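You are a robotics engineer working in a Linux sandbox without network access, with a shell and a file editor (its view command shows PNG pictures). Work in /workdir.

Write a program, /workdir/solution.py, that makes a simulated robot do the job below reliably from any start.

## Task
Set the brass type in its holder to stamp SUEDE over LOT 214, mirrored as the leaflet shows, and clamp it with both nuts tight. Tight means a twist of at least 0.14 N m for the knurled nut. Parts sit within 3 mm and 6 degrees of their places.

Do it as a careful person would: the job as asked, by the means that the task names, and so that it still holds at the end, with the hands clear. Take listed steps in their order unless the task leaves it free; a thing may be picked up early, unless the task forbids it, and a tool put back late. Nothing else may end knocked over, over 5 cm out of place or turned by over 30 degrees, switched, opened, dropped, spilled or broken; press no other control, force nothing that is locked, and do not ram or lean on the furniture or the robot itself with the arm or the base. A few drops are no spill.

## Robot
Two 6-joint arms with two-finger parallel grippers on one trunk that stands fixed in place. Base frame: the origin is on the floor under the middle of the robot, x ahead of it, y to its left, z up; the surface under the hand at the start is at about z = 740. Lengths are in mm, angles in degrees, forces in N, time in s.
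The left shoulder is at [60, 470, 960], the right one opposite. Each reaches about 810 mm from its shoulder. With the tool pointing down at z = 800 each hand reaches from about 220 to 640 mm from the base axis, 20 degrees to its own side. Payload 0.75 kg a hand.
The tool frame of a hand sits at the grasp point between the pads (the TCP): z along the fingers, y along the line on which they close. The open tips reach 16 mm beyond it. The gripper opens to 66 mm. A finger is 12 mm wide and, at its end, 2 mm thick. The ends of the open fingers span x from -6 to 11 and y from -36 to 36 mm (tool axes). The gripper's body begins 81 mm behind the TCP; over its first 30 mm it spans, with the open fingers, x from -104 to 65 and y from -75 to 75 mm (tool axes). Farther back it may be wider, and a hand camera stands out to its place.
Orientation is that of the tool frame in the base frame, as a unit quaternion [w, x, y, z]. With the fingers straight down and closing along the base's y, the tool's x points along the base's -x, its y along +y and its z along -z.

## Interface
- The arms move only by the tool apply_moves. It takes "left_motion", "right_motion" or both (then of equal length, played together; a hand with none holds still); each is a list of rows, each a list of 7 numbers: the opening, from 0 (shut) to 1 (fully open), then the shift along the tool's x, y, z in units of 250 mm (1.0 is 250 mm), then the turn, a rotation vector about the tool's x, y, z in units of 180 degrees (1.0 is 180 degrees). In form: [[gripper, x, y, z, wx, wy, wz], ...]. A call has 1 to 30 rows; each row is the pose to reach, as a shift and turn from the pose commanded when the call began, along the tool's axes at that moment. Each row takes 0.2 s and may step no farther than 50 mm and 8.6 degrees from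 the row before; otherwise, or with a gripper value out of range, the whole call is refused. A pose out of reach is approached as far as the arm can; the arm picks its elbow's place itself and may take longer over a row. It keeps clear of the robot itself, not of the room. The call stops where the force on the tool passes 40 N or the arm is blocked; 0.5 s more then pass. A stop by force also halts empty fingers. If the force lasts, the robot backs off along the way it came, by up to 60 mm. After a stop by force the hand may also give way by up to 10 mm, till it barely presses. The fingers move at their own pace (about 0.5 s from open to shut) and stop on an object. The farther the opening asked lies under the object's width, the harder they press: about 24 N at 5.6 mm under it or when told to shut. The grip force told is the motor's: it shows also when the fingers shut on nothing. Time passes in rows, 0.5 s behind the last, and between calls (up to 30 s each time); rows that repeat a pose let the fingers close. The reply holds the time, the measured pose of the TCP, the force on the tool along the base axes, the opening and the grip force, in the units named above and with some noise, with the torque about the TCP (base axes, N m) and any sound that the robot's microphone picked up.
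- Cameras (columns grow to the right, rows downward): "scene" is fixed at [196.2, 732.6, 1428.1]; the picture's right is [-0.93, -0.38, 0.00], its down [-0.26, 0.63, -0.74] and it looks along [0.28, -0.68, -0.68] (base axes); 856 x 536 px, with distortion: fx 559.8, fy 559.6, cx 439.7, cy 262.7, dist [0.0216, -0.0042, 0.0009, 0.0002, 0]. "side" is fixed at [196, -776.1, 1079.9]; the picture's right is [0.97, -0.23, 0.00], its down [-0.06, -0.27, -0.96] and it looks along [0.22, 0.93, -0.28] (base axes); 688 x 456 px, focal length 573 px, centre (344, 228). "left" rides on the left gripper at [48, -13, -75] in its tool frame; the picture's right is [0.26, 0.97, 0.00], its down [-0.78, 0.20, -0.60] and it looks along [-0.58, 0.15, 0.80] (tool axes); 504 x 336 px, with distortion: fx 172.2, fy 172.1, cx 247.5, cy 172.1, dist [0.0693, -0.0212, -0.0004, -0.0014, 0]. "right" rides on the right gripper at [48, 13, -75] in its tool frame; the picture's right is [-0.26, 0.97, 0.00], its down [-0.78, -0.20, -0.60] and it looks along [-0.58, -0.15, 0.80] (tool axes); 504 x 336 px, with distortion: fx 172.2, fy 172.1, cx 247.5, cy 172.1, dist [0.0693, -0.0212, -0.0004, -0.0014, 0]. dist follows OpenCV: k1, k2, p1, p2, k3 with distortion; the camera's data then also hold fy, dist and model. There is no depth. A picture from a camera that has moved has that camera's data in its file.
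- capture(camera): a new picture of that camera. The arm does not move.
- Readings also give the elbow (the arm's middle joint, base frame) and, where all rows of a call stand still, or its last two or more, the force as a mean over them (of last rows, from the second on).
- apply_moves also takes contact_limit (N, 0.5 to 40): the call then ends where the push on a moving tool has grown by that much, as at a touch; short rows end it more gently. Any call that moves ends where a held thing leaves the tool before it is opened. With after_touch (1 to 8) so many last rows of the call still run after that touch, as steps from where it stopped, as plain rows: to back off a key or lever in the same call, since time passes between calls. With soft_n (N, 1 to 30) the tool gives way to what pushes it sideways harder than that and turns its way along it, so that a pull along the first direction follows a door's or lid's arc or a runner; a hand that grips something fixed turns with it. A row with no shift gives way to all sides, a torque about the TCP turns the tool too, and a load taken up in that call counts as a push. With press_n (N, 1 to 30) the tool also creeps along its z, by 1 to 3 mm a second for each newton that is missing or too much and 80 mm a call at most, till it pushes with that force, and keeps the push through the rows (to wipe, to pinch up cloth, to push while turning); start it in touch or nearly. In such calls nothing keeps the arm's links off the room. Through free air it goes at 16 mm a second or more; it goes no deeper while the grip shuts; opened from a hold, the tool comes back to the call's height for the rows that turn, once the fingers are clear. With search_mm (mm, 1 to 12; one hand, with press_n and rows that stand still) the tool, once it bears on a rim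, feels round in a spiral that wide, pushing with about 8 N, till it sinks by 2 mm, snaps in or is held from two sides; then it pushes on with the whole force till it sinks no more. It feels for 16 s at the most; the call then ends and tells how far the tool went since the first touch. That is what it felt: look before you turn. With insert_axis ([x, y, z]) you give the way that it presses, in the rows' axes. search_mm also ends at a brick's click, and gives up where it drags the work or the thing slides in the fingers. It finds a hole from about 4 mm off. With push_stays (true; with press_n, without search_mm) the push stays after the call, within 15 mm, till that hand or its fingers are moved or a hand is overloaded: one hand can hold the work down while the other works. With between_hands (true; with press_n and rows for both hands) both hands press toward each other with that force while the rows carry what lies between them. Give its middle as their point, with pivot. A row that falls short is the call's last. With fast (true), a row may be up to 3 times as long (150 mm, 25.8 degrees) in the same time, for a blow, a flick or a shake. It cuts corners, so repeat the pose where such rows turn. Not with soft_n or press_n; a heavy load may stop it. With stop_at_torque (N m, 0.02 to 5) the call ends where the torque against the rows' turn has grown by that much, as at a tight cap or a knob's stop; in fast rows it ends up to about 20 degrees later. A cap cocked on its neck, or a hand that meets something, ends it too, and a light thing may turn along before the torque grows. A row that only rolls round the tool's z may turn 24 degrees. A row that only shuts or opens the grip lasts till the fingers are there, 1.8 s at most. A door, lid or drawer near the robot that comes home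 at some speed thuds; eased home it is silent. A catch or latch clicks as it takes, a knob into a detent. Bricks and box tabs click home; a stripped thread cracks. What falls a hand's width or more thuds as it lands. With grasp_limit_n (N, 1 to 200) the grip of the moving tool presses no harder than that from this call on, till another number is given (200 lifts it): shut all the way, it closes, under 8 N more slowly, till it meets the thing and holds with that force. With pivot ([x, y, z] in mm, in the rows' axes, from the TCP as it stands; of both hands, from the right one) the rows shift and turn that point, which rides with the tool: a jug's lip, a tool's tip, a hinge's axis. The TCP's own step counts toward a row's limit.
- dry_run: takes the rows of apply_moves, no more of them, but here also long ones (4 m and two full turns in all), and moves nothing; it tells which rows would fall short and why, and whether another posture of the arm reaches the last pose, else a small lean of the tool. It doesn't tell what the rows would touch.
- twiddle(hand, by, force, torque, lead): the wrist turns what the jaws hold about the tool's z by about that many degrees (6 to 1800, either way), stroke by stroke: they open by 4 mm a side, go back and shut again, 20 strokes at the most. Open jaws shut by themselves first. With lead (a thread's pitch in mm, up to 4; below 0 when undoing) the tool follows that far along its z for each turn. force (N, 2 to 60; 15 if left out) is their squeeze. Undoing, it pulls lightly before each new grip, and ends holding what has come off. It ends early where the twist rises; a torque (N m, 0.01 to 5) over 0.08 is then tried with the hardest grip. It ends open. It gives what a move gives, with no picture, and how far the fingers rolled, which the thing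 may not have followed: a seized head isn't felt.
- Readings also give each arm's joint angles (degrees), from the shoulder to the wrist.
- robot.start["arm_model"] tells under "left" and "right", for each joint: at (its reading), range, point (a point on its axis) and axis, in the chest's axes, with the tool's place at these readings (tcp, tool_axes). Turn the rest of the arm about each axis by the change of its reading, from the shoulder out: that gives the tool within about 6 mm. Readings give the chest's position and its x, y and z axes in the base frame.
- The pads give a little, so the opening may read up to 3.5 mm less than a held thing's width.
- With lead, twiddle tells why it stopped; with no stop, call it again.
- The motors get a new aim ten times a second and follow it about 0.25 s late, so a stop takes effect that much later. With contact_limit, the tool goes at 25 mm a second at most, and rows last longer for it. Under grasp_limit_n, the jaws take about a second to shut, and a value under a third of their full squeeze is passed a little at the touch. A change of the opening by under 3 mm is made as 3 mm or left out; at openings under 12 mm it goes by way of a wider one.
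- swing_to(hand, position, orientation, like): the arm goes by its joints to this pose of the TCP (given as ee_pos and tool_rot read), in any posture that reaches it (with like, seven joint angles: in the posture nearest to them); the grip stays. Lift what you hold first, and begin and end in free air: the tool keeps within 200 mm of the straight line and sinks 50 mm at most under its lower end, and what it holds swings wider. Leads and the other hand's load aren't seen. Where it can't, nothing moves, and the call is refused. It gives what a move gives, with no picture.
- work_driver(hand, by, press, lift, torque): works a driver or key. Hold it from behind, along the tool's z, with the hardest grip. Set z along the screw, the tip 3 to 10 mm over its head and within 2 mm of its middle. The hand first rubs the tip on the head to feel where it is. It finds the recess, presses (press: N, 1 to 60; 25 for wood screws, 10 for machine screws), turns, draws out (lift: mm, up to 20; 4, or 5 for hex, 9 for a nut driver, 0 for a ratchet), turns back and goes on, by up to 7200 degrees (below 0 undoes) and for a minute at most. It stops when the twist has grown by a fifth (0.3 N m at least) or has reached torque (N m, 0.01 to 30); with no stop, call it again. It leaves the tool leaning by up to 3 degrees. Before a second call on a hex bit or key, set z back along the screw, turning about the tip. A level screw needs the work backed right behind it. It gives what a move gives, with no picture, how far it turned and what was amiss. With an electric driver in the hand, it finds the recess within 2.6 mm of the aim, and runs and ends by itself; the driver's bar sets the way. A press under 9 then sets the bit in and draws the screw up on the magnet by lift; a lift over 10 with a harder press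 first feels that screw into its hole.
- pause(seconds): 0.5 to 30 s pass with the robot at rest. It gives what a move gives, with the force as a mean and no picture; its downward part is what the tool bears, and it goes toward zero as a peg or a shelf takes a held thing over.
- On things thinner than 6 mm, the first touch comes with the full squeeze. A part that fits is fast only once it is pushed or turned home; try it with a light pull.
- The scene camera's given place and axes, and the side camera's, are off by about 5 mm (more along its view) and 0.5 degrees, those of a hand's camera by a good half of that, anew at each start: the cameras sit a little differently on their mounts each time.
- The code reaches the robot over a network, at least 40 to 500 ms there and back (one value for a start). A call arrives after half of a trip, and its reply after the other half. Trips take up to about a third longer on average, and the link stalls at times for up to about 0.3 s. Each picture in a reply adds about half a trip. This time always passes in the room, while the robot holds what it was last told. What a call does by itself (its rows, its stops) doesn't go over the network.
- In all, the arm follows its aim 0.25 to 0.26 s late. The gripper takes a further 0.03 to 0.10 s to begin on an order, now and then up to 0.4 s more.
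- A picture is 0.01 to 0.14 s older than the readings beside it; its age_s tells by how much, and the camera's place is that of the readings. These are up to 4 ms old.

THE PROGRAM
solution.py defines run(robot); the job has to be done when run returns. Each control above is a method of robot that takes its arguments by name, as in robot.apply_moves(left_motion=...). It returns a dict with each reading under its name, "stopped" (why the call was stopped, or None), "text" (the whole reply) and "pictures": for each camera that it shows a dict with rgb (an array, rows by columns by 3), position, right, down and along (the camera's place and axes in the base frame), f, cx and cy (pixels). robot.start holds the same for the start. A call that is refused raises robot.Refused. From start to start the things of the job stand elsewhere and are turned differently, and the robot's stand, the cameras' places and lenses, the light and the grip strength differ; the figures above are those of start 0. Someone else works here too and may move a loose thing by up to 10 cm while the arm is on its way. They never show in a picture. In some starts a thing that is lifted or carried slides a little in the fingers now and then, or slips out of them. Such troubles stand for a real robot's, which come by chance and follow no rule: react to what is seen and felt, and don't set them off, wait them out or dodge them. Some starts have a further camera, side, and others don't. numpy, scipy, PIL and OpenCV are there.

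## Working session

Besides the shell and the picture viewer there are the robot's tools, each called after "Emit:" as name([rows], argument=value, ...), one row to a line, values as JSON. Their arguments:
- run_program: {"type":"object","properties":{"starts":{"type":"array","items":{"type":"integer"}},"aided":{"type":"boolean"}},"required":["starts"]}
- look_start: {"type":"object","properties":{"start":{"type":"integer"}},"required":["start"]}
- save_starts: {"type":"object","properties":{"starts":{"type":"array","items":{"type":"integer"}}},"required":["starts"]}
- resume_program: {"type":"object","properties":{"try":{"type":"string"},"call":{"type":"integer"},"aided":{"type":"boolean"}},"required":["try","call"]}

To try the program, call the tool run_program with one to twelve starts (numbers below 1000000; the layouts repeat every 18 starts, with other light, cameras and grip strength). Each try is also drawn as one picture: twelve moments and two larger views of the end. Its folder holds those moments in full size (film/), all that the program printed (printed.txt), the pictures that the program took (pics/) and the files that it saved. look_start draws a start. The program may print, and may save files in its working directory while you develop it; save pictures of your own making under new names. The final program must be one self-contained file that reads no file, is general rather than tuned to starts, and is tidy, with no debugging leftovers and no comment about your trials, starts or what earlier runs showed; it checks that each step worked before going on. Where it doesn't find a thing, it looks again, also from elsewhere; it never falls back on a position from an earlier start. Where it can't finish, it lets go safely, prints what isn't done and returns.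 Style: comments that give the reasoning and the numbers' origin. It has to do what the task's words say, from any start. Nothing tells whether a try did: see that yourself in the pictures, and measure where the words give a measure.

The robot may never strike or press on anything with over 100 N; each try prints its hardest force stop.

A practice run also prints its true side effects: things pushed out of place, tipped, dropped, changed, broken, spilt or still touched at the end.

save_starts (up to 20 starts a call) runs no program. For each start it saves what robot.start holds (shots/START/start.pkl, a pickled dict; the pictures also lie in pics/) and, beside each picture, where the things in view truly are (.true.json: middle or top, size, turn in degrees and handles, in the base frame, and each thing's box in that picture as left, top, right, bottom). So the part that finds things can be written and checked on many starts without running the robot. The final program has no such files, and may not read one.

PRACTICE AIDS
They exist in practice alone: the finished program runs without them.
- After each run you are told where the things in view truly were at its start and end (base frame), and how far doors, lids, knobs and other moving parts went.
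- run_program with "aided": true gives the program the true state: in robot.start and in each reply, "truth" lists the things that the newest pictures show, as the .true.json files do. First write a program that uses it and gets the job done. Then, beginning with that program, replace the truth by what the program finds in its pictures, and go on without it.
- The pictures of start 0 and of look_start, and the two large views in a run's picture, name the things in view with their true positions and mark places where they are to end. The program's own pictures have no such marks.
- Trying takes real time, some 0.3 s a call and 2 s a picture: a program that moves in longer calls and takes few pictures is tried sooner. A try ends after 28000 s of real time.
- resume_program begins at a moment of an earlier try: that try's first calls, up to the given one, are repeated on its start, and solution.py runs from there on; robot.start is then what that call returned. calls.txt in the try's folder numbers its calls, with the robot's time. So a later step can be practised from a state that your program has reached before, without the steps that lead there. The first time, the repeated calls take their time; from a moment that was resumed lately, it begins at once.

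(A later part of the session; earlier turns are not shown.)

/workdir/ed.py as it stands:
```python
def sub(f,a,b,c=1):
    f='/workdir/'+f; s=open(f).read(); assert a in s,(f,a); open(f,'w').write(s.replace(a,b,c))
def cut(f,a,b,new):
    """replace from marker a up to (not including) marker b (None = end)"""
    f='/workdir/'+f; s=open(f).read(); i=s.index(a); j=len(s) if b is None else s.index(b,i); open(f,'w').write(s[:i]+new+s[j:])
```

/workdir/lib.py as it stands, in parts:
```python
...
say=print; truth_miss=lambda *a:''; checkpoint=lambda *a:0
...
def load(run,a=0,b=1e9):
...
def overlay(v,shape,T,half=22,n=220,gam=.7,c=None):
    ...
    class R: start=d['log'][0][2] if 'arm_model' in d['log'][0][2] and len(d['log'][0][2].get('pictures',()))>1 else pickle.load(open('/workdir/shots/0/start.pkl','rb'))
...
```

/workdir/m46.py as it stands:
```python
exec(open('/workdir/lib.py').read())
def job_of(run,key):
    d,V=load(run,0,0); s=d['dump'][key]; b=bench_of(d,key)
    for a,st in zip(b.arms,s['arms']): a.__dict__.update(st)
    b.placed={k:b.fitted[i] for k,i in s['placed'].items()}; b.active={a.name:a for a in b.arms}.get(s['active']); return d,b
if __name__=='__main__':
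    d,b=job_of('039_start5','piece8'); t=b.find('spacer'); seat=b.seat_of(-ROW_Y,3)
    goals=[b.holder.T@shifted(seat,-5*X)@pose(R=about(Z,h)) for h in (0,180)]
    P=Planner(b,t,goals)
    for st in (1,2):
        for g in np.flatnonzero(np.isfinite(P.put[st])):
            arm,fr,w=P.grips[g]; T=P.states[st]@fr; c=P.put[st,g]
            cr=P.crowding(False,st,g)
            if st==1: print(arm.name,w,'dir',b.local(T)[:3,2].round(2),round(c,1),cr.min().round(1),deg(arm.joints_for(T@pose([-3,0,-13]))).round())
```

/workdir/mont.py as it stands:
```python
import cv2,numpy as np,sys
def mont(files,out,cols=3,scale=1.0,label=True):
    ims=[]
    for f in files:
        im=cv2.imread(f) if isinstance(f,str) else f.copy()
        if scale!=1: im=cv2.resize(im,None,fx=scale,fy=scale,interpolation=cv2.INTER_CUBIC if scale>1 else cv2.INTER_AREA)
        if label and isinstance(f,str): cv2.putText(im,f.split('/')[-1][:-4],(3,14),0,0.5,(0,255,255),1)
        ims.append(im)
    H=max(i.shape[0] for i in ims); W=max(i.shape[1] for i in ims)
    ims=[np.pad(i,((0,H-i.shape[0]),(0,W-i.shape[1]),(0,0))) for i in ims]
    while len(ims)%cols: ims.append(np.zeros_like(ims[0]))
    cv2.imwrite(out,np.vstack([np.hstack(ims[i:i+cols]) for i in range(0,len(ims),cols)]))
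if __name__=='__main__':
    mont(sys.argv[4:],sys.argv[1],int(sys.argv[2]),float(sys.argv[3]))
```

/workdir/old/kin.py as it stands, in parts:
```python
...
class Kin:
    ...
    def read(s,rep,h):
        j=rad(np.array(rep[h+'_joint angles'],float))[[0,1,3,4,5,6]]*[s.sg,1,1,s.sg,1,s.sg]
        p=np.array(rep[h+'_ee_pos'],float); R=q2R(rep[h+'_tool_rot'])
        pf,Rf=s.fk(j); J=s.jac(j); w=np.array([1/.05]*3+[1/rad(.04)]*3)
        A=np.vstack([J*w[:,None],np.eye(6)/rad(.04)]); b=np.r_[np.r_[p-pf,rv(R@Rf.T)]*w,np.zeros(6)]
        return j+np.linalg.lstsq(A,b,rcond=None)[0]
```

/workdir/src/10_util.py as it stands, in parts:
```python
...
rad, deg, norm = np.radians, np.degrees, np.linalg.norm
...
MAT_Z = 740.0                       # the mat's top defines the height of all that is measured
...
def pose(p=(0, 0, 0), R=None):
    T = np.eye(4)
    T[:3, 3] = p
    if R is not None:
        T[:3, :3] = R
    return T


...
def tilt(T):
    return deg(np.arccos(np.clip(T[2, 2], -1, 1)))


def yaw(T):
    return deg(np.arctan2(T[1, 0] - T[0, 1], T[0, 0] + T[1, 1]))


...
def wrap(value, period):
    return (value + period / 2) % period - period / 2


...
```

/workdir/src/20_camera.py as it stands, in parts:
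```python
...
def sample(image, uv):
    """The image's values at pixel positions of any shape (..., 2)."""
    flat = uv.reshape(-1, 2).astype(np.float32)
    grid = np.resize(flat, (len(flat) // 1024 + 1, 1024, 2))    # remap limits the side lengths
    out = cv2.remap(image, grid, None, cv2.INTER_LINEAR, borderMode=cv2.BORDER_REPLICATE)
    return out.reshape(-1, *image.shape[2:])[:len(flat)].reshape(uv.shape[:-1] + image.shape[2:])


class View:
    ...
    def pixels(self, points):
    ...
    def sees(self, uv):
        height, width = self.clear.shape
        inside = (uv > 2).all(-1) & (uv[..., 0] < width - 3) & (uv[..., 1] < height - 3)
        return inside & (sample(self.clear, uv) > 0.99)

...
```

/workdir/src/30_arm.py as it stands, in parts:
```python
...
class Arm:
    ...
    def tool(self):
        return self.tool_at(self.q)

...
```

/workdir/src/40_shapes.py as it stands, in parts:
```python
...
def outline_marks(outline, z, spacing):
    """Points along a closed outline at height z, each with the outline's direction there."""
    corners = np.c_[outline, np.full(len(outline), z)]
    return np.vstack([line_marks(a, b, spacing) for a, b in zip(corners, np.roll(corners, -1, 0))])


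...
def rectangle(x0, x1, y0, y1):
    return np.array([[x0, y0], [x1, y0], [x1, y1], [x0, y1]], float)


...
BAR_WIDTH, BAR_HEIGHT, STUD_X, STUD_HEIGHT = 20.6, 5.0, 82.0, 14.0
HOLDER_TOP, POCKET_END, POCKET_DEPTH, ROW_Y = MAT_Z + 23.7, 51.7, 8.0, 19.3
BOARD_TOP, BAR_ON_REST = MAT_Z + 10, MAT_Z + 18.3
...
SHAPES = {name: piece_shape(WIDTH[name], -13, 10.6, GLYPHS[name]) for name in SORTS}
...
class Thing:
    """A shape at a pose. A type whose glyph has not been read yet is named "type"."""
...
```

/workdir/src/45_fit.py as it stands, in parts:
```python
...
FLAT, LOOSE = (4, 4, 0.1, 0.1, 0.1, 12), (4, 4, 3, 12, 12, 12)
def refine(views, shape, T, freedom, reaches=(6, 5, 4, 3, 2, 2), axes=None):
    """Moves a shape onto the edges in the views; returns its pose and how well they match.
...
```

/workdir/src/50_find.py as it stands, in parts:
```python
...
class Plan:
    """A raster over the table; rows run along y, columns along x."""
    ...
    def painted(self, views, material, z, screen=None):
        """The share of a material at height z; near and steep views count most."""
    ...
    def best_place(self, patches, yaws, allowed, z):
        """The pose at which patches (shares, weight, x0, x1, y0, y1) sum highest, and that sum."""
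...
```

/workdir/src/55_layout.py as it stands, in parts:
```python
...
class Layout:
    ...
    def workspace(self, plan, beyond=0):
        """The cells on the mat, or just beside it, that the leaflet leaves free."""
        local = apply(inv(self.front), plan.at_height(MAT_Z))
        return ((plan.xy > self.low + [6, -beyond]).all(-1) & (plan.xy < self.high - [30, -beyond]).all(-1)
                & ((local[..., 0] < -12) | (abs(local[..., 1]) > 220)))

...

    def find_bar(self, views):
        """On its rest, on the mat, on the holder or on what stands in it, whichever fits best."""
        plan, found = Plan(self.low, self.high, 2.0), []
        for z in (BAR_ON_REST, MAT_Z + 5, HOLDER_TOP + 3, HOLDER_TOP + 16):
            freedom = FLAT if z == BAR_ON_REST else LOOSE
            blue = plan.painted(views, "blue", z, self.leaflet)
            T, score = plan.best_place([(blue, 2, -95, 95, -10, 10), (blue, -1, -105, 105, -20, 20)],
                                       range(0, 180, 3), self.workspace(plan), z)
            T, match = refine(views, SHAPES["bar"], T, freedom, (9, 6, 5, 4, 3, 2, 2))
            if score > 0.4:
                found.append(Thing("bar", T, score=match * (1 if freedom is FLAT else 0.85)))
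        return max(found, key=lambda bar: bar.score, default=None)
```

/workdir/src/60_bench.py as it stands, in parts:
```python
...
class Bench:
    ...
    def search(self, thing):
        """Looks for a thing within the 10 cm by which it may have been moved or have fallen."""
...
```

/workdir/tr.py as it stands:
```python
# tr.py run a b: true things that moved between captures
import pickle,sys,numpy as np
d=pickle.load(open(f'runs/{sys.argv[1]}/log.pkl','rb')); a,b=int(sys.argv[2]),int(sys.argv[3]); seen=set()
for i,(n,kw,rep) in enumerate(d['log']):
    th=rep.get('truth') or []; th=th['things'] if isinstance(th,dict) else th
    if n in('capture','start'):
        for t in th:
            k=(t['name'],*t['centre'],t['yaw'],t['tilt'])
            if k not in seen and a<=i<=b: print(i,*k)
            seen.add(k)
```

View /workdir/o.png

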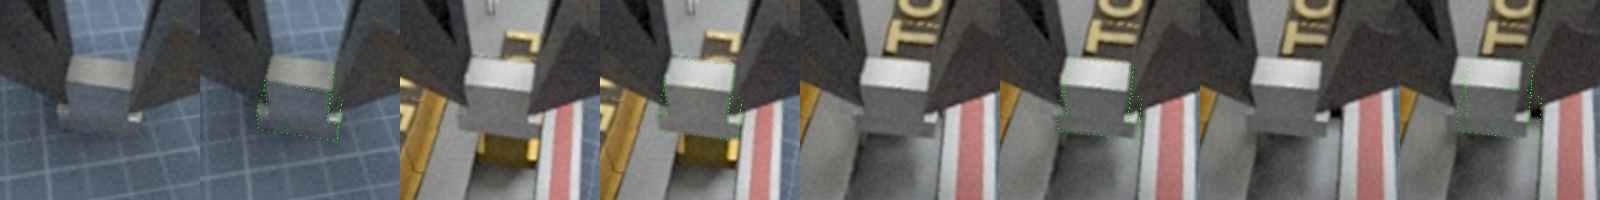

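```bash
cd /workdir && cat > m71.py <<'E'
exec(open('/workdir/lib.py').read())
import re
for run in sorted(glob.glob('runs/05[0124]*')):
    L=open(run+'/say.txt').read().split('\n'); R={}; cur=None
    for l in L:
        m=re.search(r'grasp (\S+) (left|right)',l)
        if m: cur=[0]; R.setdefault((m[2],m[1] if m[1] in('nut','spacer','bar') else 'type'),[]).append(cur)
        m=re.search(r'load (\S+) \[(.*?)\]',l)
        if m and cur: cur[0]+=float(m[2].split()[1])
    print(run[5:],' | '.join(f"{k[0][0]} {k[1]} {np.mean(v):.2f}+-{np.std(v):.2f}" for k,v in sorted(R.items())))
E
python3 m71.py
```

```text
050_start11 l spacer -0.11+-0.07 | l type -0.10+-0.13 | r type -0.22+-0.04
050_start12 l bar -0.39+-0.00 | l nut -0.07+-0.03 | l spacer -0.53+-0.00 | l type -0.19+-0.04 | r nut -0.22+-0.00 | r type -0.07+-0.09
050_start13 l bar -0.07+-0.00 | l nut -0.12+-0.05 | l spacer -0.18+-0.00 | l type -0.05+-0.07 | r nut -0.27+-0.00 | r type -0.02+-0.08
050_start9 l bar -0.29+-0.00 | l nut -0.23+-0.00 | l spacer -0.60+-0.00 | l type -0.01+-0.05 | r nut -0.17+-0.00 | r type -0.05+-0.15
051_start11 l bar -0.31+-0.00 | l nut -0.31+-0.13 | l spacer -0.68+-0.00 | l type -0.17+-0.21 | r nut -0.21+-0.00 | r type -0.13+-0.10
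051_start14 l bar 0.00+-0.00 | l nut 0.05+-0.08 | l type 0.01+-0.15 | r bar 0.00+-0.00 | r nut -0.04+-0.02 | r spacer 0.76+-0.00 | r type 0.05+-0.12
051_start15 l bar -0.32+-0.00 | l nut -0.01+-0.05 | l spacer 0.00+-0.00 | l type 0.06+-0.09 | r nut 0.15+-0.00 | r type -0.08+-0.05
051_start16 l bar 0.00+-0.00 | l nut -0.01+-0.00 | l spacer 0.00+-0.00 | l type -0.22+-0.04 | r bar -0.24+-0.00 | r nut -0.17+-0.00 | r type -0.15+-0.25
051_start35 l bar -0.24+-0.24 | l nut -0.09+-0.08 | l spacer -0.10+-0.00 | l type -0.24+-0.11 | r nut -0.31+-0.05 | r type -0.18+-0.07
052_start3 l bar 0.02+-0.02 | l spacer -1.55+-0.00 | l type 0.01+-0.14 | r type -0.15+-0.11
052_start37 l bar 0.18+-0.00 | l nut 0.09+-0.02 | l spacer -0.10+-0.00 | l type -0.16+-0.48 | r nut -0.16+-0.00 | r type -0.16+-0.10
052_start38 l bar -0.07+-0.00 | l nut -0.32+-0.00 | l spacer 0.01+-0.01 | l type -0.09+-0.06 | r nut 0.41+-0.00 | r type 0.16+-0.15
052_start41 l bar -0.04+-0.00 | l nut -0.22+-0.00 | l spacer 0.00+-0.00 | l type -0.18+-0.09 | r nut 0.08+-0.00 | r type 0.12+-0.17
052_start6 l bar -0.23+-0.23 | l nut -0.10+-0.00 | l spacer -0.68+-0.00 | l type -0.26+-0.17 | r nut -0.13+-0.09 | r type -0.02+-0.14
054_start23 l bar -0.09+-0.00 | l nut -0.01+-0.08 | l spacer -0.11+-0.00 | l type -0.03+-0.08 | r nut -0.29+-0.17 | r type -0.02+-0.05
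054_start36 l bar 0.08+-0.00 | l nut -0.03+-0.16 | l spacer 0.03+-0.14 | l type -0.15+-0.13 | r nut -0.03+-0.00 | r type 0.29+-0.51
054_start39 l bar -0.18+-0.14 | l nut -0.21+-0.00 | l spacer -4.25+-1.23 | l type -0.14+-0.11 | r nut -0.23+-0.00 | r type -0.16+-0.10
054_start42 l bar -0.37+-0.27 | l nut -0.15+-0.23 | l spacer -0.72+-0.00 | l type -0.48+-0.13 | r nut 0.26+-0.00 | r type 0.04+-0.05
054_start53 l bar 0.03+-0.04 | l nut 0.00+-0.08 | l spacer 0.15+-0.00 | l type -0.03+-0.09 | r nut -0.05+-0.00 | r type 0.02+-0.12
```

```bash
cd /workdir && awk -F'[][ ]' '$2>=880 && $2<=1150' runs/054_start42/say.txt | grep -v -E "holder|False$|slide" | cut -c1-170; python3 tr.py 054_start42 880 1150
```

```text
[881 2012s]   stroke right lean 10 84 gap 19.9 [0.44 0.4  9.92]
[895 2028s]   twists 0.08 0.17 20.2
[899 2033s]   nut [81.96 -0.12  9.08] 0.48 true[-0.3  -0.04 -1.43] yaw -75 tilt 0/0
[902 2043s]   stroke right lean 10 84 gap 19.9 [0.31 0.25 9.94]
[914 2056s]   twists [0.1  0.11 0.12 0.12 0.15 0.19 0.21 0.27 0.25 0.26 0.29 0.4 ] 19.9
[916 2058s]   nut [81.93 -0.11  9.04] 0.4 true[-0.32  0.09 -1.49] yaw -49 tilt 0/0
[917 2060s] STEP tightening the second nut
[920 2077s]   confirm nut [ 0.67 -0.76 -0.06] 0.5 False true[ 1.27 -1.17  0.68] yaw 88 tilt 93/90
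[920 2077s] TROUBLE the nut is not where it was expected
[936 2110s]   spot nut [426.12 131.61] None
[945 2134s]   spot nut [436.12 195.61] ('nut', array([435.17, 190.3 , 750.78]), 90, np.float64(0.31))
[953 2155s]   spot nut [390.12  85.61] None
[961 2175s]   spot nut [434.34 191.17] ('nut', array([434.65, 191.05, 750.78]), 90, np.float64(0.38))
[969 2196s]   spot nut [496.12 149.61] None
[978 2222s]   spot nut [518.12 213.61] None
[980 2236s]   confirm nut [ 0.3  -0.54 -0.06] 0.53 False true[ 1.21 -1.07  0.72] yaw 88 tilt 93/90
[980 2236s] TROUBLE the nut is not where it was expected
[996 2274s]   spot nut [498.12 135.61] None
[1006 2300s]   spot nut [454.12 125.61] ('nut', array([463.14, 116.42, 775.29]), 74, np.float64(0.3))
[1014 2323s]   spot nut [434.12 193.61] ('nut', array([434.74, 190.97, 750.77]), 90, np.float64(0.38))
[1023 2348s]   spot nut [434.65 191.05] ('nut', array([434.47, 190.92, 750.77]), 90, np.float64(0.43))
[1025 2362s]   confirm nut [ 0.16 -0.85 -0.01] 0.32 True true[ 0.89 -1.51  0.75] yaw 87 tilt 91/90
[1028 2370s]   grasp nut left lean 30 width 22.0 gap 19.5 final False [-0.58 -0.91  0.6 ]
[1029 2370s]   load nut [-0.51  0.02  0.01] [-0.01  0.01  0.01] 0.45 gap 19.5 true[ 0.16 -0.28  1.28] yaw 90 tilt 90/90
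[1033 2382s]   load nut [-0.26  0.01 -0.01] [-0.    0.01  0.  ] 0.21 gap 19.5 true[ 1.09 -0.15 -0.14] yaw -25 tilt 30/150
[1033 2382s] TROUBLE the nut does not sit well in the fingers
[1055 2434s]   spot nut [454.12 123.61] None
[1063 2453s]   spot nut [496.12 101.61] None
[1069 2468s]   spot nut [436.12 193.61] ('nut', array([434.47, 190.09, 750.76]), 90, np.float64(0.42))
[1072 2484s]   confirm nut [ 0.54 -0.19 -0.01] 0.32 True true[ 0.27 -0.68  0.75] yaw 89 tilt 90/90
[1075 2493s]   grasp nut left lean 30 width 22.0 gap 19.5 final False [ 0.47 -0.02  0.23]
[1076 2493s]   load nut [0.3  0.01 0.  ] [-0.01  0.    0.02] 0.36 gap 19.5 true[-0.23 -0.49  1.35] yaw -90 tilt 90/90
[1080 2504s]   load nut [-0.9  -0.01 -0.06] [ 0.    0.03 -0.  ] 0.32 gap 19.5 true[ 0.71 -0.28 -0.33] yaw -24 tilt 150/150
[1085 2514s]   confirm nut [ 0.18  0.7  -0.  ] 0.3 True true[4.99 2.33 0.5 ] yaw -29 tilt 179/180
[1088 2525s]   confirm nut [-0.1  -1.35 -0.01] 0.13 False true[4.89 0.98 0.49] yaw -41 tilt 179/180
[1088 2525s] TROUBLE the nut is not where it was expected
[1102 2555s]   spot nut [334.12 109.61] ('nut', array([333.8 , 110.36, 744.47]), 0, np.float64(0.52))
[1104 2563s]   confirm nut [ 0.12 -0.3  -0.  ] 0.51 True true[ 0.19 -0.52  0.47] yaw 5 tilt 0/180
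[1107 2572s]   grasp nut left lean 0 width 22.0 gap 20.4 final True [-0.51  0.13  0.01]
[1108 2572s]   load nut [ 0.54 -0.29  0.05] [-0.02 -0.   -0.  ] 0.51 gap 20.4 true[ 0.07  0.07 -0.21] yaw 5 tilt 0/179
[1108 2572s]   slant 83 1 0.4
[1111 2582s]   load nut [ 1.02 -0.16  0.04] [ 0.01  0.02 -0.  ] 0.46 gap 20.4 true[ 1.07  0.24 -0.41] yaw 5 tilt 0/179
[1113 2585s]   load nut [-0.07 -0.03  0.02] [ 0.01  0.02 -0.  ] 0.41 gap 20.4 true[ 0.8   0.42 -0.1 ] yaw 5 tilt 0/179
[1116 2592s]   over [ 0.26 -0.03  3.41] down [1.72 1.73 2.48]
[1119 2599s]   over [-0.14 -0.98  3.98] down [ 0.56 -0.18  2.48]
[1122 2606s]   over [-0.75 -0.49  4.41] down [-0.69  1.21 -0.5 ]
[1128 2616s]   nut [-82.09   0.02  15.2 ] 0.49 true[ 0.38 -0.24 -1.18] yaw 34 tilt 0/180
[1130 2622s]   stroke left lean 0 320 gap 19.7 [ 0.15  0.52 11.67]
[1138 2636s]   nut [-82.05  -0.06  14.16] 0.49 true[ 0.31 -0.22 -1.24] yaw -9 tilt 0/180
[1140 2642s]   stroke left lean 0 320 gap 19.7 [ 0.67  1.04 10.71]
[1148 2656s]   nut [-82.05  -0.07  13.52] 0.51 true[ 0.29 -0.22 -0.9 ] yaw -55 tilt 0/180
899 knurled nut 455.0 -10.0 774.0 162.0 0
916 knurled nut 455.0 -10.0 774.0 136.0 0
1029 knurled nut 453.0 210.0 750.0 -167.0 90
1033 knurled nut 354.0 131.0 805.0 -135.0 150
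1076 knurled nut 453.0 209.0 750.0 -168.0 90
1080 knurled nut 353.0 132.0 806.0 -135.0 150
1085 knurled nut 352.0 130.0 744.0 -138.0 180
1108 knurled nut 351.0 129.0 745.0 -139.0 179
1111 knurled nut 464.0 155.0 801.0 82.0 179
1113 knurled nut 464.0 153.0 787.0 82.0 179
1128 spacer block 439.0 75.0 766.0 87.0 0
1128 knurled nut 463.0 154.0 780.0 53.0 180
1128 knurled nut 454.0 -10.0 774.0 136.0 0
1138 knurled nut 463.0 154.0 779.0 96.0 180
1148 knurled nut 463.0 154.0 778.0 142.0 180
```

```bash
cd /workdir && cat > m72.py <<'E'
exec(open('/workdir/lib.py').read())
run=sys.argv[1]; name=sys.argv[2]; ims=[]
for c in map(int,sys.argv[3:]):
    d,V=load(run,c,c); v=V[0]
    th=d['log'][c][2]['truth']; th=th['things'] if isinstance(th,dict) else th
    ts=[t for t in th if name in t['name']]
    t=min(ts,key=lambda t:norm(np.array(t['centre'])+d['dump']['off']-v.tool[:3,3]))
    T=pose(np.array(t['centre'])+d['dump']['off'])
    a=overlay(v,None,T,26,200)
    u=copy.copy(v); u.rgb=np.dstack([v.classes['steel']*(.4+.6*v.clear)]*3).astype(np.float32)
    ims.append(np.vstack([a,overlay(u,None,T,26,200,gam=1)])); cv2.putText(ims[-1],str(c),(3,14),0,.5,(0,255,255))
cv2.imwrite('o.png',np.hstack(ims))
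E
python3 m72.py 054_start42 nut 920 980 1025 1033 1080 1085 1088
```

```text
(no output)
```

View /workdir/o.png

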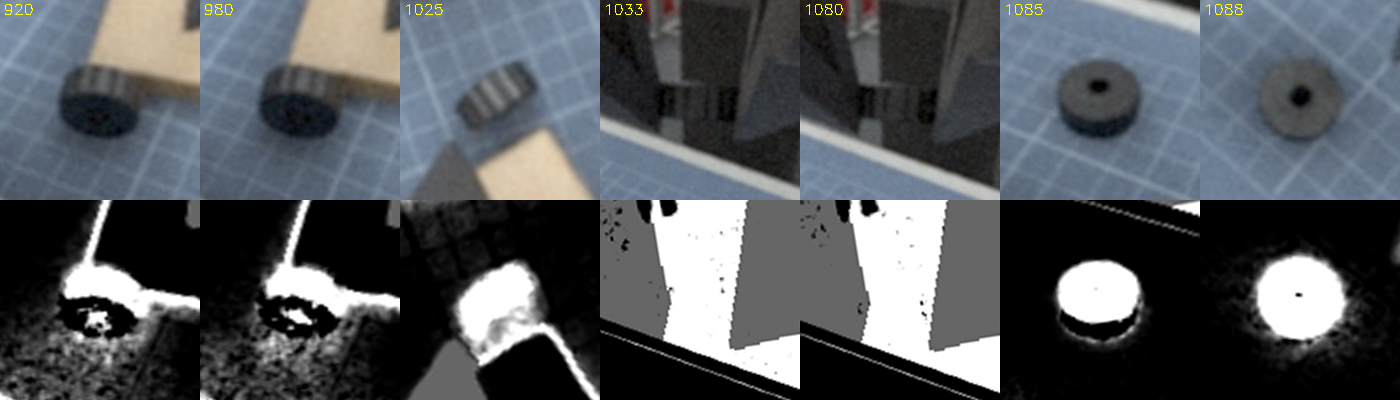

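```bash
cd /workdir && awk -F'[][ ]' '$2>=495 && $2<=640' runs/054_start42/say.txt | cut -c1-170; python3 tr.py 054_start42 500 640; cat > m73.py <<'E'
exec(open('/workdir/lib.py').read())
d,V=load('054_start42',512,529); print([v.call for v in V])
c=np.array([482,151,773.])+d['dump']['off']
cv2.imwrite('o.png',np.hstack([overlay(v,None,pose(c),120,380) for v in V[:4]]))
E
python3 m73.py; cat m48.py; ls m4*.py m5*.py; grep -l "spots" m*.py
```

```text
[502 1246s]   confirm bar [ 0.96 -0.35  0.01] 0.44 True true[0.9  0.17 0.51] yaw -0 tilt 0/0
[504 1249s]   confirm bar [-0.87  0.69  0.01] 0.47 True true[0.02 1.21 0.51] yaw 0 tilt 0/0
[508 1260s]   grasp bar left lean 7 width 20.6 gap 20.8 final True [-0.12 -0.4   0.23]
[509 1260s]   load bar [-0.   -0.61 -0.39] [-0.53  0.06  0.11] 0.45 gap 20.8 true[0.32 0.37 0.26] yaw 0 tilt 0/1
[511 1270s] TROUBLE the left arm was stopped: stopped in row 27 (left hand): the held thing left the tool; the commanded pose is now the measured one
[529 1313s]   bar [-148.21   60.13   -5.9   -10.82  -29.4    -3.65] 0.2 true[ -3.31  -0.48 -14.43] yaw -2 tilt 1/21
[529 1313s] TROUBLE the bar is not where it was expected
[545 1348s]   bar [ -59.27  -10.12  -16.33   68.92 -112.41  -17.44] 0.07 true[-42.11  -4.87 -19.36] yaw -38 tilt 20/0
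[545 1348s] TROUBLE the bar is not where it was expected
[561 1383s]   bar [-120.32   42.21   13.11   22.22  -38.85   15.99] 0.1 true[-17.51   8.82   8.95] yaw -29 tilt 7/0
[561 1383s] TROUBLE the bar is not where it was expected
[577 1421s]   bar [-150.54   33.64   15.53    7.37  -10.58   17.55] 0.11 true[ -8.53 -12.17   4.9 ] yaw 12 tilt 13/17
[577 1421s] TROUBLE the bar is not where it was expected
[593 1456s]   bar [-156.18   54.62    0.55   -4.6    -7.8     5.3 ] 0.24 true[ 4.77 -4.   -6.74] yaw 8 tilt 22/15
[593 1456s] TROUBLE the bar is not where it was expected
[609 1493s]   bar [-153.71   60.23   -4.96  -15.14  -22.37   24.55] 0.31 true[0.5  0.26 0.12] yaw -2 tilt 15/15
[612 1502s]   confirm bar [0.05 0.13 0.03] 0.46 True true[0.55 0.39 0.15] yaw -1 tilt 15/15
[619 1520s]   grasp bar left lean 11 width 20.6 gap 20.8 final True [ 0.09 -0.88 -0.09]
[620 1520s]   load bar [-0.   -0.44  0.02] [-1.24 -1.45  0.06] 0.48 gap 20.8 true[0.06 0.52 0.74] yaw -1 tilt 15/15
[624 1532s]   load bar [-0.   -0.19 -0.22] [-1.    0.41 -0.08] 0.58 gap 20.8 true[ 0.12 -0.74  1.08] yaw -0 tilt 1/2
[624 1532s]   holder [-0.06  0.06] -0.07 0.66 [True]
[626 1535s]   load bar [-0.    0.13 -0.24] [ 0.17 -0.87  0.1 ] 0.55 gap 20.8 true[-0.07 -0.51  1.5 ] yaw 0 tilt 1/1
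[626 1535s]   holder [ 0.03 -0.12] -0.06 0.63 [True]
[629 1550s]   drop from [-0.26  0.19 21.04]
[639 1571s]   bar [ 81.46  -0.1    2.82 -82.54  -0.31   3.41] 0.4 true[ 0.13 -0.62 -0.41] yaw 0 tilt 3/0
[639 1571s]   holder [0.05 0.15] -0.08 0.59 [True, False, True, True]
[639 1571s] STEP tightening the first nut
502 clamp bar 456.0 322.0 752.0 90.0 0
509 clamp bar 454.0 322.0 753.0 90.0 1
516 clamp bar 482.0 151.0 773.0 -124.0 21
551 brass type 441.0 116.0 769.0 -93.0 0
551 clamp bar 487.0 156.0 772.0 -124.0 22
559 clamp bar 485.0 155.0 772.0 -124.0 22
569 clamp bar 483.0 155.0 775.0 -120.0 17
591 clamp bar 482.0 155.0 773.0 -123.0 15
620 clamp bar 481.0 155.0 773.0 -123.0 15
624 clamp bar 459.0 72.0 796.0 87.0 2
626 clamp bar 460.0 72.0 786.0 87.0 1
633 clamp bar 459.0 73.0 767.0 87.0 0
[516, 518, 521, 523, 525, 527, 529]
exec(open('/workdir/lib.py').read())
RUNS=[r[5:] for r in sorted(glob.glob('runs/04[01]_*'))]+['035_start4','035_start7','036_start1','036_start2','036_start5','039_start0','039_start2','039_start5','039_start17']
def survey_of(run,more=False):
    d,_=load(run,0,0); D=d['dump']
    n0=D.get('n0',20); last=d['views'][(D['n1'] if more else n0)-1]['call']
    d,V=load(run,0,last); D=d['dump']
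    key='state' if 'state' in D else 'setting the type'
    b=bench_of(d,key); seen={}
    for l in d['log'][:last+1]:
        th=l[2].get('truth') or []; th=th['things'] if isinstance(th,dict) else th
        for t in th: seen[t['name'],tuple(np.round(np.array(t['centre'])/4))]=t
    th=list(seen.values())
    h=[t for t in th if 'holder' in t['name']][0]
    off=(apply(b.holder.T,[0,-3.1,0])-h['centre'])*[1,1,0]
    for t in th: t['at']=np.array(t['centre'])+off
    return d,b,V,th
if __name__=='__main__':
    for run in RUNS:
        try: d,b,V,th=survey_of(run)
        except Exception as e: print(run,'ERR',repr(e)); continue
        print(run,len(V),[(t['name'][:8],t['at'].round().tolist(),t['tilt']) for t in th if 'nut' in t['name'] or 'spacer' in t['name']], len(th))
m4.py
m40.py
m41.py
m42.py
m43.py
m44.py
m45.py
m46.py
m47.py
m48.py
m49.py
m5.py
m50.py
m51.py
m52.py
m53.py
m54.py
m55.py
m56.py
m57.py
m58.py
m59.py
m15.py
m16.py
m50.py
m51.py
m68.py
```

View /workdir/o.png

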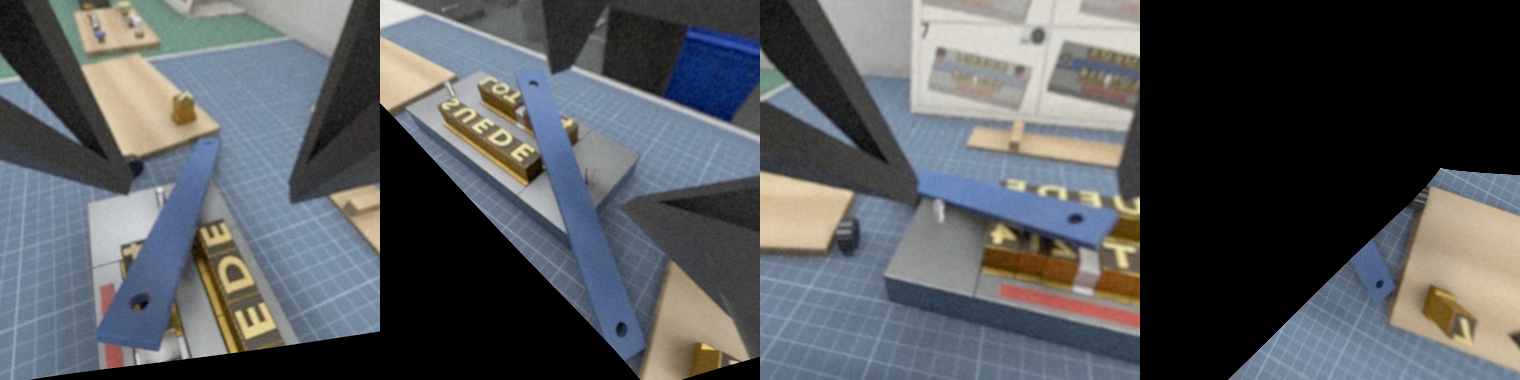

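```bash
cd /workdir && cat src/10_util.py | sed -n 1,93p; grep -n "TRAVEL_Z" src/*.py; cat m51.py
```

```text
import copy
import functools
import itertools
from typing import NamedTuple

import cv2
import numpy as np
from scipy import ndimage
from scipy.spatial import ConvexHull
from scipy.spatial.transform import Rotation

rad, deg, norm = np.radians, np.degrees, np.linalg.norm
X, Y, Z = np.eye(3)
DOWN = np.diag([-1.0, 1.0, -1.0])   # fingers down, closing along y
MAT_Z = 740.0                       # the mat's top defines the height of all that is measured


class Trouble(Exception):
    """A step did not work out; the caller looks again and tries another way."""


class Lost(Trouble):
    """A thing is not where it was thought to be."""

    def __init__(self, thing, why="is not where it was expected"):
        super().__init__(f"the {thing.name} {why}")
        self.thing = thing


# ---------------------------------------------------------------- poses (4 x 4 matrices, mm)

def turn(vector):
    return cv2.Rodrigues(np.asarray(vector, float))[0]


def turn_of(R):
    return Rotation.from_matrix(R).as_rotvec()


def about(axis, degrees):
    return turn(np.asarray(axis, float) * rad(degrees))


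def pose(p=(0, 0, 0), R=None):
    T = np.eye(4)
    T[:3, 3] = p
    if R is not None:
        T[:3, :3] = R
    return T


def inv(T):
    return pose(-T[:3, :3].T @ T[:3, 3], T[:3, :3].T)


def apply(T, points):
    return np.asarray(points, float) @ T[:3, :3].T + T[:3, 3]


def shifted(T, by):
    return pose(T[:3, 3] + by, T[:3, :3])


def between(A, B, share):
    R = turn(turn_of(B[:3, :3] @ A[:3, :3].T) * share) @ A[:3, :3]
    return pose(A[:3, 3] + share * (B[:3, 3] - A[:3, 3]), R)


def angle(A, B):
    """Degrees between the orientations of two poses."""
    return deg(np.arccos(np.clip((np.sum(A[:3, :3] * B[:3, :3]) - 1) / 2, -1, 1)))


def tilt(T):
    return deg(np.arccos(np.clip(T[2, 2], -1, 1)))


def yaw(T):
    return deg(np.arctan2(T[1, 0] - T[0, 1], T[0, 0] + T[1, 1]))


def unit(v):
    return v / np.maximum(norm(v, axis=-1, keepdims=True), 1e-9)


def wrap(value, period):
    return (value + period / 2) % period - period / 2


def nearest_rotation(M):
    u, _, v = np.linalg.svd(M)
    return u @ v

src/60_bench.py:5:TRAVEL_Z = MAT_Z + 50       # 8 mm over the tallest thing: type set in the holder
src/60_bench.py:86:        height = max(TRAVEL_Z + 5 - self.lowest(T, gap), 0)
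src/60_bench.py:94:            if self.lowest(arm.tool, arm.gap) > TRAVEL_Z:
src/60_bench.py:135:        floor = min(self.lowest(ends, gap).min() - 0.5, TRAVEL_Z)
src/60_bench.py:178:            usable = (arm.slack(poses) > 3) & (poses[:, 2, 3] > TRAVEL_Z + 18) & (ray[:, 2] < -0.55)
src/60_bench.py:181:            if self.lowest(T, OPEN) > TRAVEL_Z + 5 and self.room(T, OPEN) > 9:
exec(open('/workdir/m48.py').read().split("if __name__")[0])
ims=[]
for run in sys.argv[1:]:
    d,b,V,th=survey_of(run); L=b.layout
    plan=Plan(L.low-[30,80],L.high+[0,80],2.0); free=L.workspace(plan,45)
    for t in (b.holder,b.rest):
        if t: free&=t.beside(plan.xy)>5
    if not b.rest:
        bar=L.find_bar(V); free&=Thing('rest',bar.T).beside(plan.xy)>5
    for t in th:
        if 'brass' in t['name']: free&=norm(plan.xy-t['at'][:2],axis=-1)>18
    P=lambda m,z:plan.painted(V,m,MAT_Z+z,L.leaflet)
    layers=[P('grey',z) for z in (9,20,30)]
    sp=plan.spots(layers,free,.04)[:10]
    im=bgr(np.dstack(layers)*255); im[~free]=im[~free]//2+np.uint8([0,60,0])
    for k,xy in enumerate(sp):
        c=tuple(((xy-plan.xy[0,0])/2).astype(int).tolist()); cv2.circle(im,c,10,(0,0,255)); cv2.putText(im,str(k),(c[0]+8,c[1]-8),0,.4,(0,255,255))
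    ims.append(cv2.resize(im,(375,675)))
cv2.imwrite('o.png',np.hstack(ims))
```

```bash
cd /workdir && cat > e1.py <<'E'
from ed import *
cut('src/55_layout.py','    def find_bar',None,'''    def find_bar(self, views):
        """On its rest, or wherever else it fits clearly better."""
        plan = Plan(self.low - [30, 80], self.high + [0, 80], 2.0)
        free, blue = self.workspace(plan, 45), plan.painted(views, "blue", BAR_ON_REST, self.leaflet)
        T, share = plan.best_place([(blue, 2, -95, 95, -10, 10), (blue, -1, -105, 105, -20, 20)],
                                   range(0, 180, 3), free, BAR_ON_REST)
        guesses = [(T, FLAT, 1)] * int(share > 0.4)
        for z in (MAT_Z + 5, HOLDER_TOP + 10):
            blue = np.maximum(blue, plan.painted(views, "blue", z, self.leaflet))
        if (free & (blue > 0.4)).any():
            guesses += [(T, LOOSE, 0.85) for T in fallen_bars(views, plan.xy[free & (blue > 0.4)])]
        found = []
        for T, freedom, credit in guesses:
            T, match = refine(views, SHAPES["bar"], T, freedom, (9, 6, 5, 4, 3, 2, 2))
            found.append(Thing("bar", T, score=match * credit))
        return max(found, key=lambda bar: bar.score, default=None)
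''')
open('src/50_find.py','a').write('''

def fallen_bars(views, places):
    """Poses for a bar that lies or leans anyhow near those places: blue on it, none round it.

    Of many random guesses the best are kept and varied, by less each time.
    """
    face = np.array([(x, y, BAR_HEIGHT / 2) for x in np.linspace(-90, 90, 13) for y in (-6, 6)])
    ring = outline_marks(rectangle(-101, 101, -17, 17), 0, 16)[:, :3]
    weights = np.r_[np.ones(len(face)), np.full(len(ring), -0.7)]
    random, count, found = np.random.default_rng(0), 6000, []
    for _ in range(3):
        guesses = np.c_[random.choice(places, count),       # then height, heading and slope
                        random.uniform([MAT_Z, 0, -25], [MAT_Z + 45, 180, 25], (count, 3))]
        for spread in 8 * 0.8 ** np.arange(12):
            guesses[:, 2] = np.maximum(guesses[:, 2], MAT_Z + 2 + 95 * abs(np.sin(rad(guesses[:, 4]))))
            R = Rotation.from_euler("ZY", guesses[:, 3:], True).as_matrix()
            points, score = np.vstack([face, ring]) @ R.transpose(0, 2, 1) + guesses[:, None, :3], 0
            for view in views:
                uv = view.pixels(points)
                score = score + (sample(view.classes["blue"], uv) * view.sees(uv)) @ weights
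            best = np.argsort(-score)[:40]
            T = pose(guesses[best[0], :3], R[best[0]])
            guesses = np.repeat(guesses[best], 20, 0) + random.normal(0, spread, (800, 5)) * [1, 1, 1, 0.5, 0.5]
        found.append(T)
    return found
''')
E
python3 e1.py; cat > m70.py <<'E'
exec(open('/workdir/m46.py').read().split("if __name__")[0])
import re
for run in ('054_start42','052_start3','054_start53','054_start39','045_start6'):
    d,b=job_of(run,'laying on the bar'); c0=d['dump']['laying on the bar']['call']
    tr=[int(m[1]) for l in open(f'runs/{run}/say.txt') for m in [re.match(r'\[(\d+) \d+s\] TROUBLE',l)] if m and int(m[1])>c0 and ('bar' in l or 'held' in l)]
    for c in tr:
        _,V=load(run,c+1,c+14); V=V[:3]
        if len(V)<3: continue
        t0=time.time(); t=b.layout.find_bar(V); th=[u for v in V for u in d['log'][v.call][2]['truth'] if 'bar' in u['name']]
        u=th[-1]
        print(run,c, t and ((t.at-d['dump']['off']-u['centre']).round(1),round(wrap(yaw(t.T)-u['yaw'],180)),round(tilt(t.T)),u['tilt'],round(t.score,2)),round(time.time()-t0,1))
E
python3 m70.py
```

```text
054_start42 511 (array([-0.1, -0.9,  2.2]), 2, 19, 21, np.float64(0.28)) 1.4
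054_start42 529 (array([-0.2, -0.1, -0.7]), 2, 20, 21, np.float64(0.39)) 1.3
054_start42 545 (array([-10.3, -15.7,   4. ]), 3, 28, 22, np.float64(0.25)) 1.4
054_start42 561 (array([ 1.2, -2.6, -2.4]), 1, 22, 17, np.float64(0.33)) 1.4
054_start42 577 (array([ 0.5, -0.9, -0.5]), 1, 17, 17, np.float64(0.42)) 1.4
054_start42 593 (array([-0.3, -0.8, -0.4]), 0, 14, 15, np.float64(0.4)) 1.4
052_start3 410 (array([-0.2,  0.2, -0.3]), 1, 2, 0, np.float64(0.47)) 1.4
052_start3 423 (array([ 4. ,  1.1, -6.8]), 3, 5, 0, np.float64(0.33)) 1.4
052_start3 435 (array([-0.2, -0. , -0.2]), 0, 1, 0, np.float64(0.48)) 1.4
052_start3 448 (array([  2.4, -11.3,   4.1]), -1, 5, 0, np.float64(0.36)) 1.4
052_start3 461 (array([-0.1, -0. , -0.4]), 1, 1, 0, np.float64(0.45)) 1.4
052_start3 474 (array([-0.5, -0.1,  0.1]), 0, 0, 0, np.float64(0.37)) 1.4
052_start3 490 (array([ 0. , -0.1,  0. ]), 0, 3, 0, np.float64(0.42)) 1.4
054_start53 605 (array([-0. , 10.5, -1.9]), 0, 7, 6, np.float64(0.32)) 1.4
054_start39 736 (array([ 0.2, -1. ,  0.1]), 0, 2, 0, np.float64(0.49)) 1.4
045_start6 432 (array([  8.8, -13.7,   0.1]), 0, 0, 180, np.float64(0.48)) 1.4
045_start6 448 (array([-7.7, 14.1,  0.2]), 0, 1, 180, np.float64(0.44)) 1.4
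```

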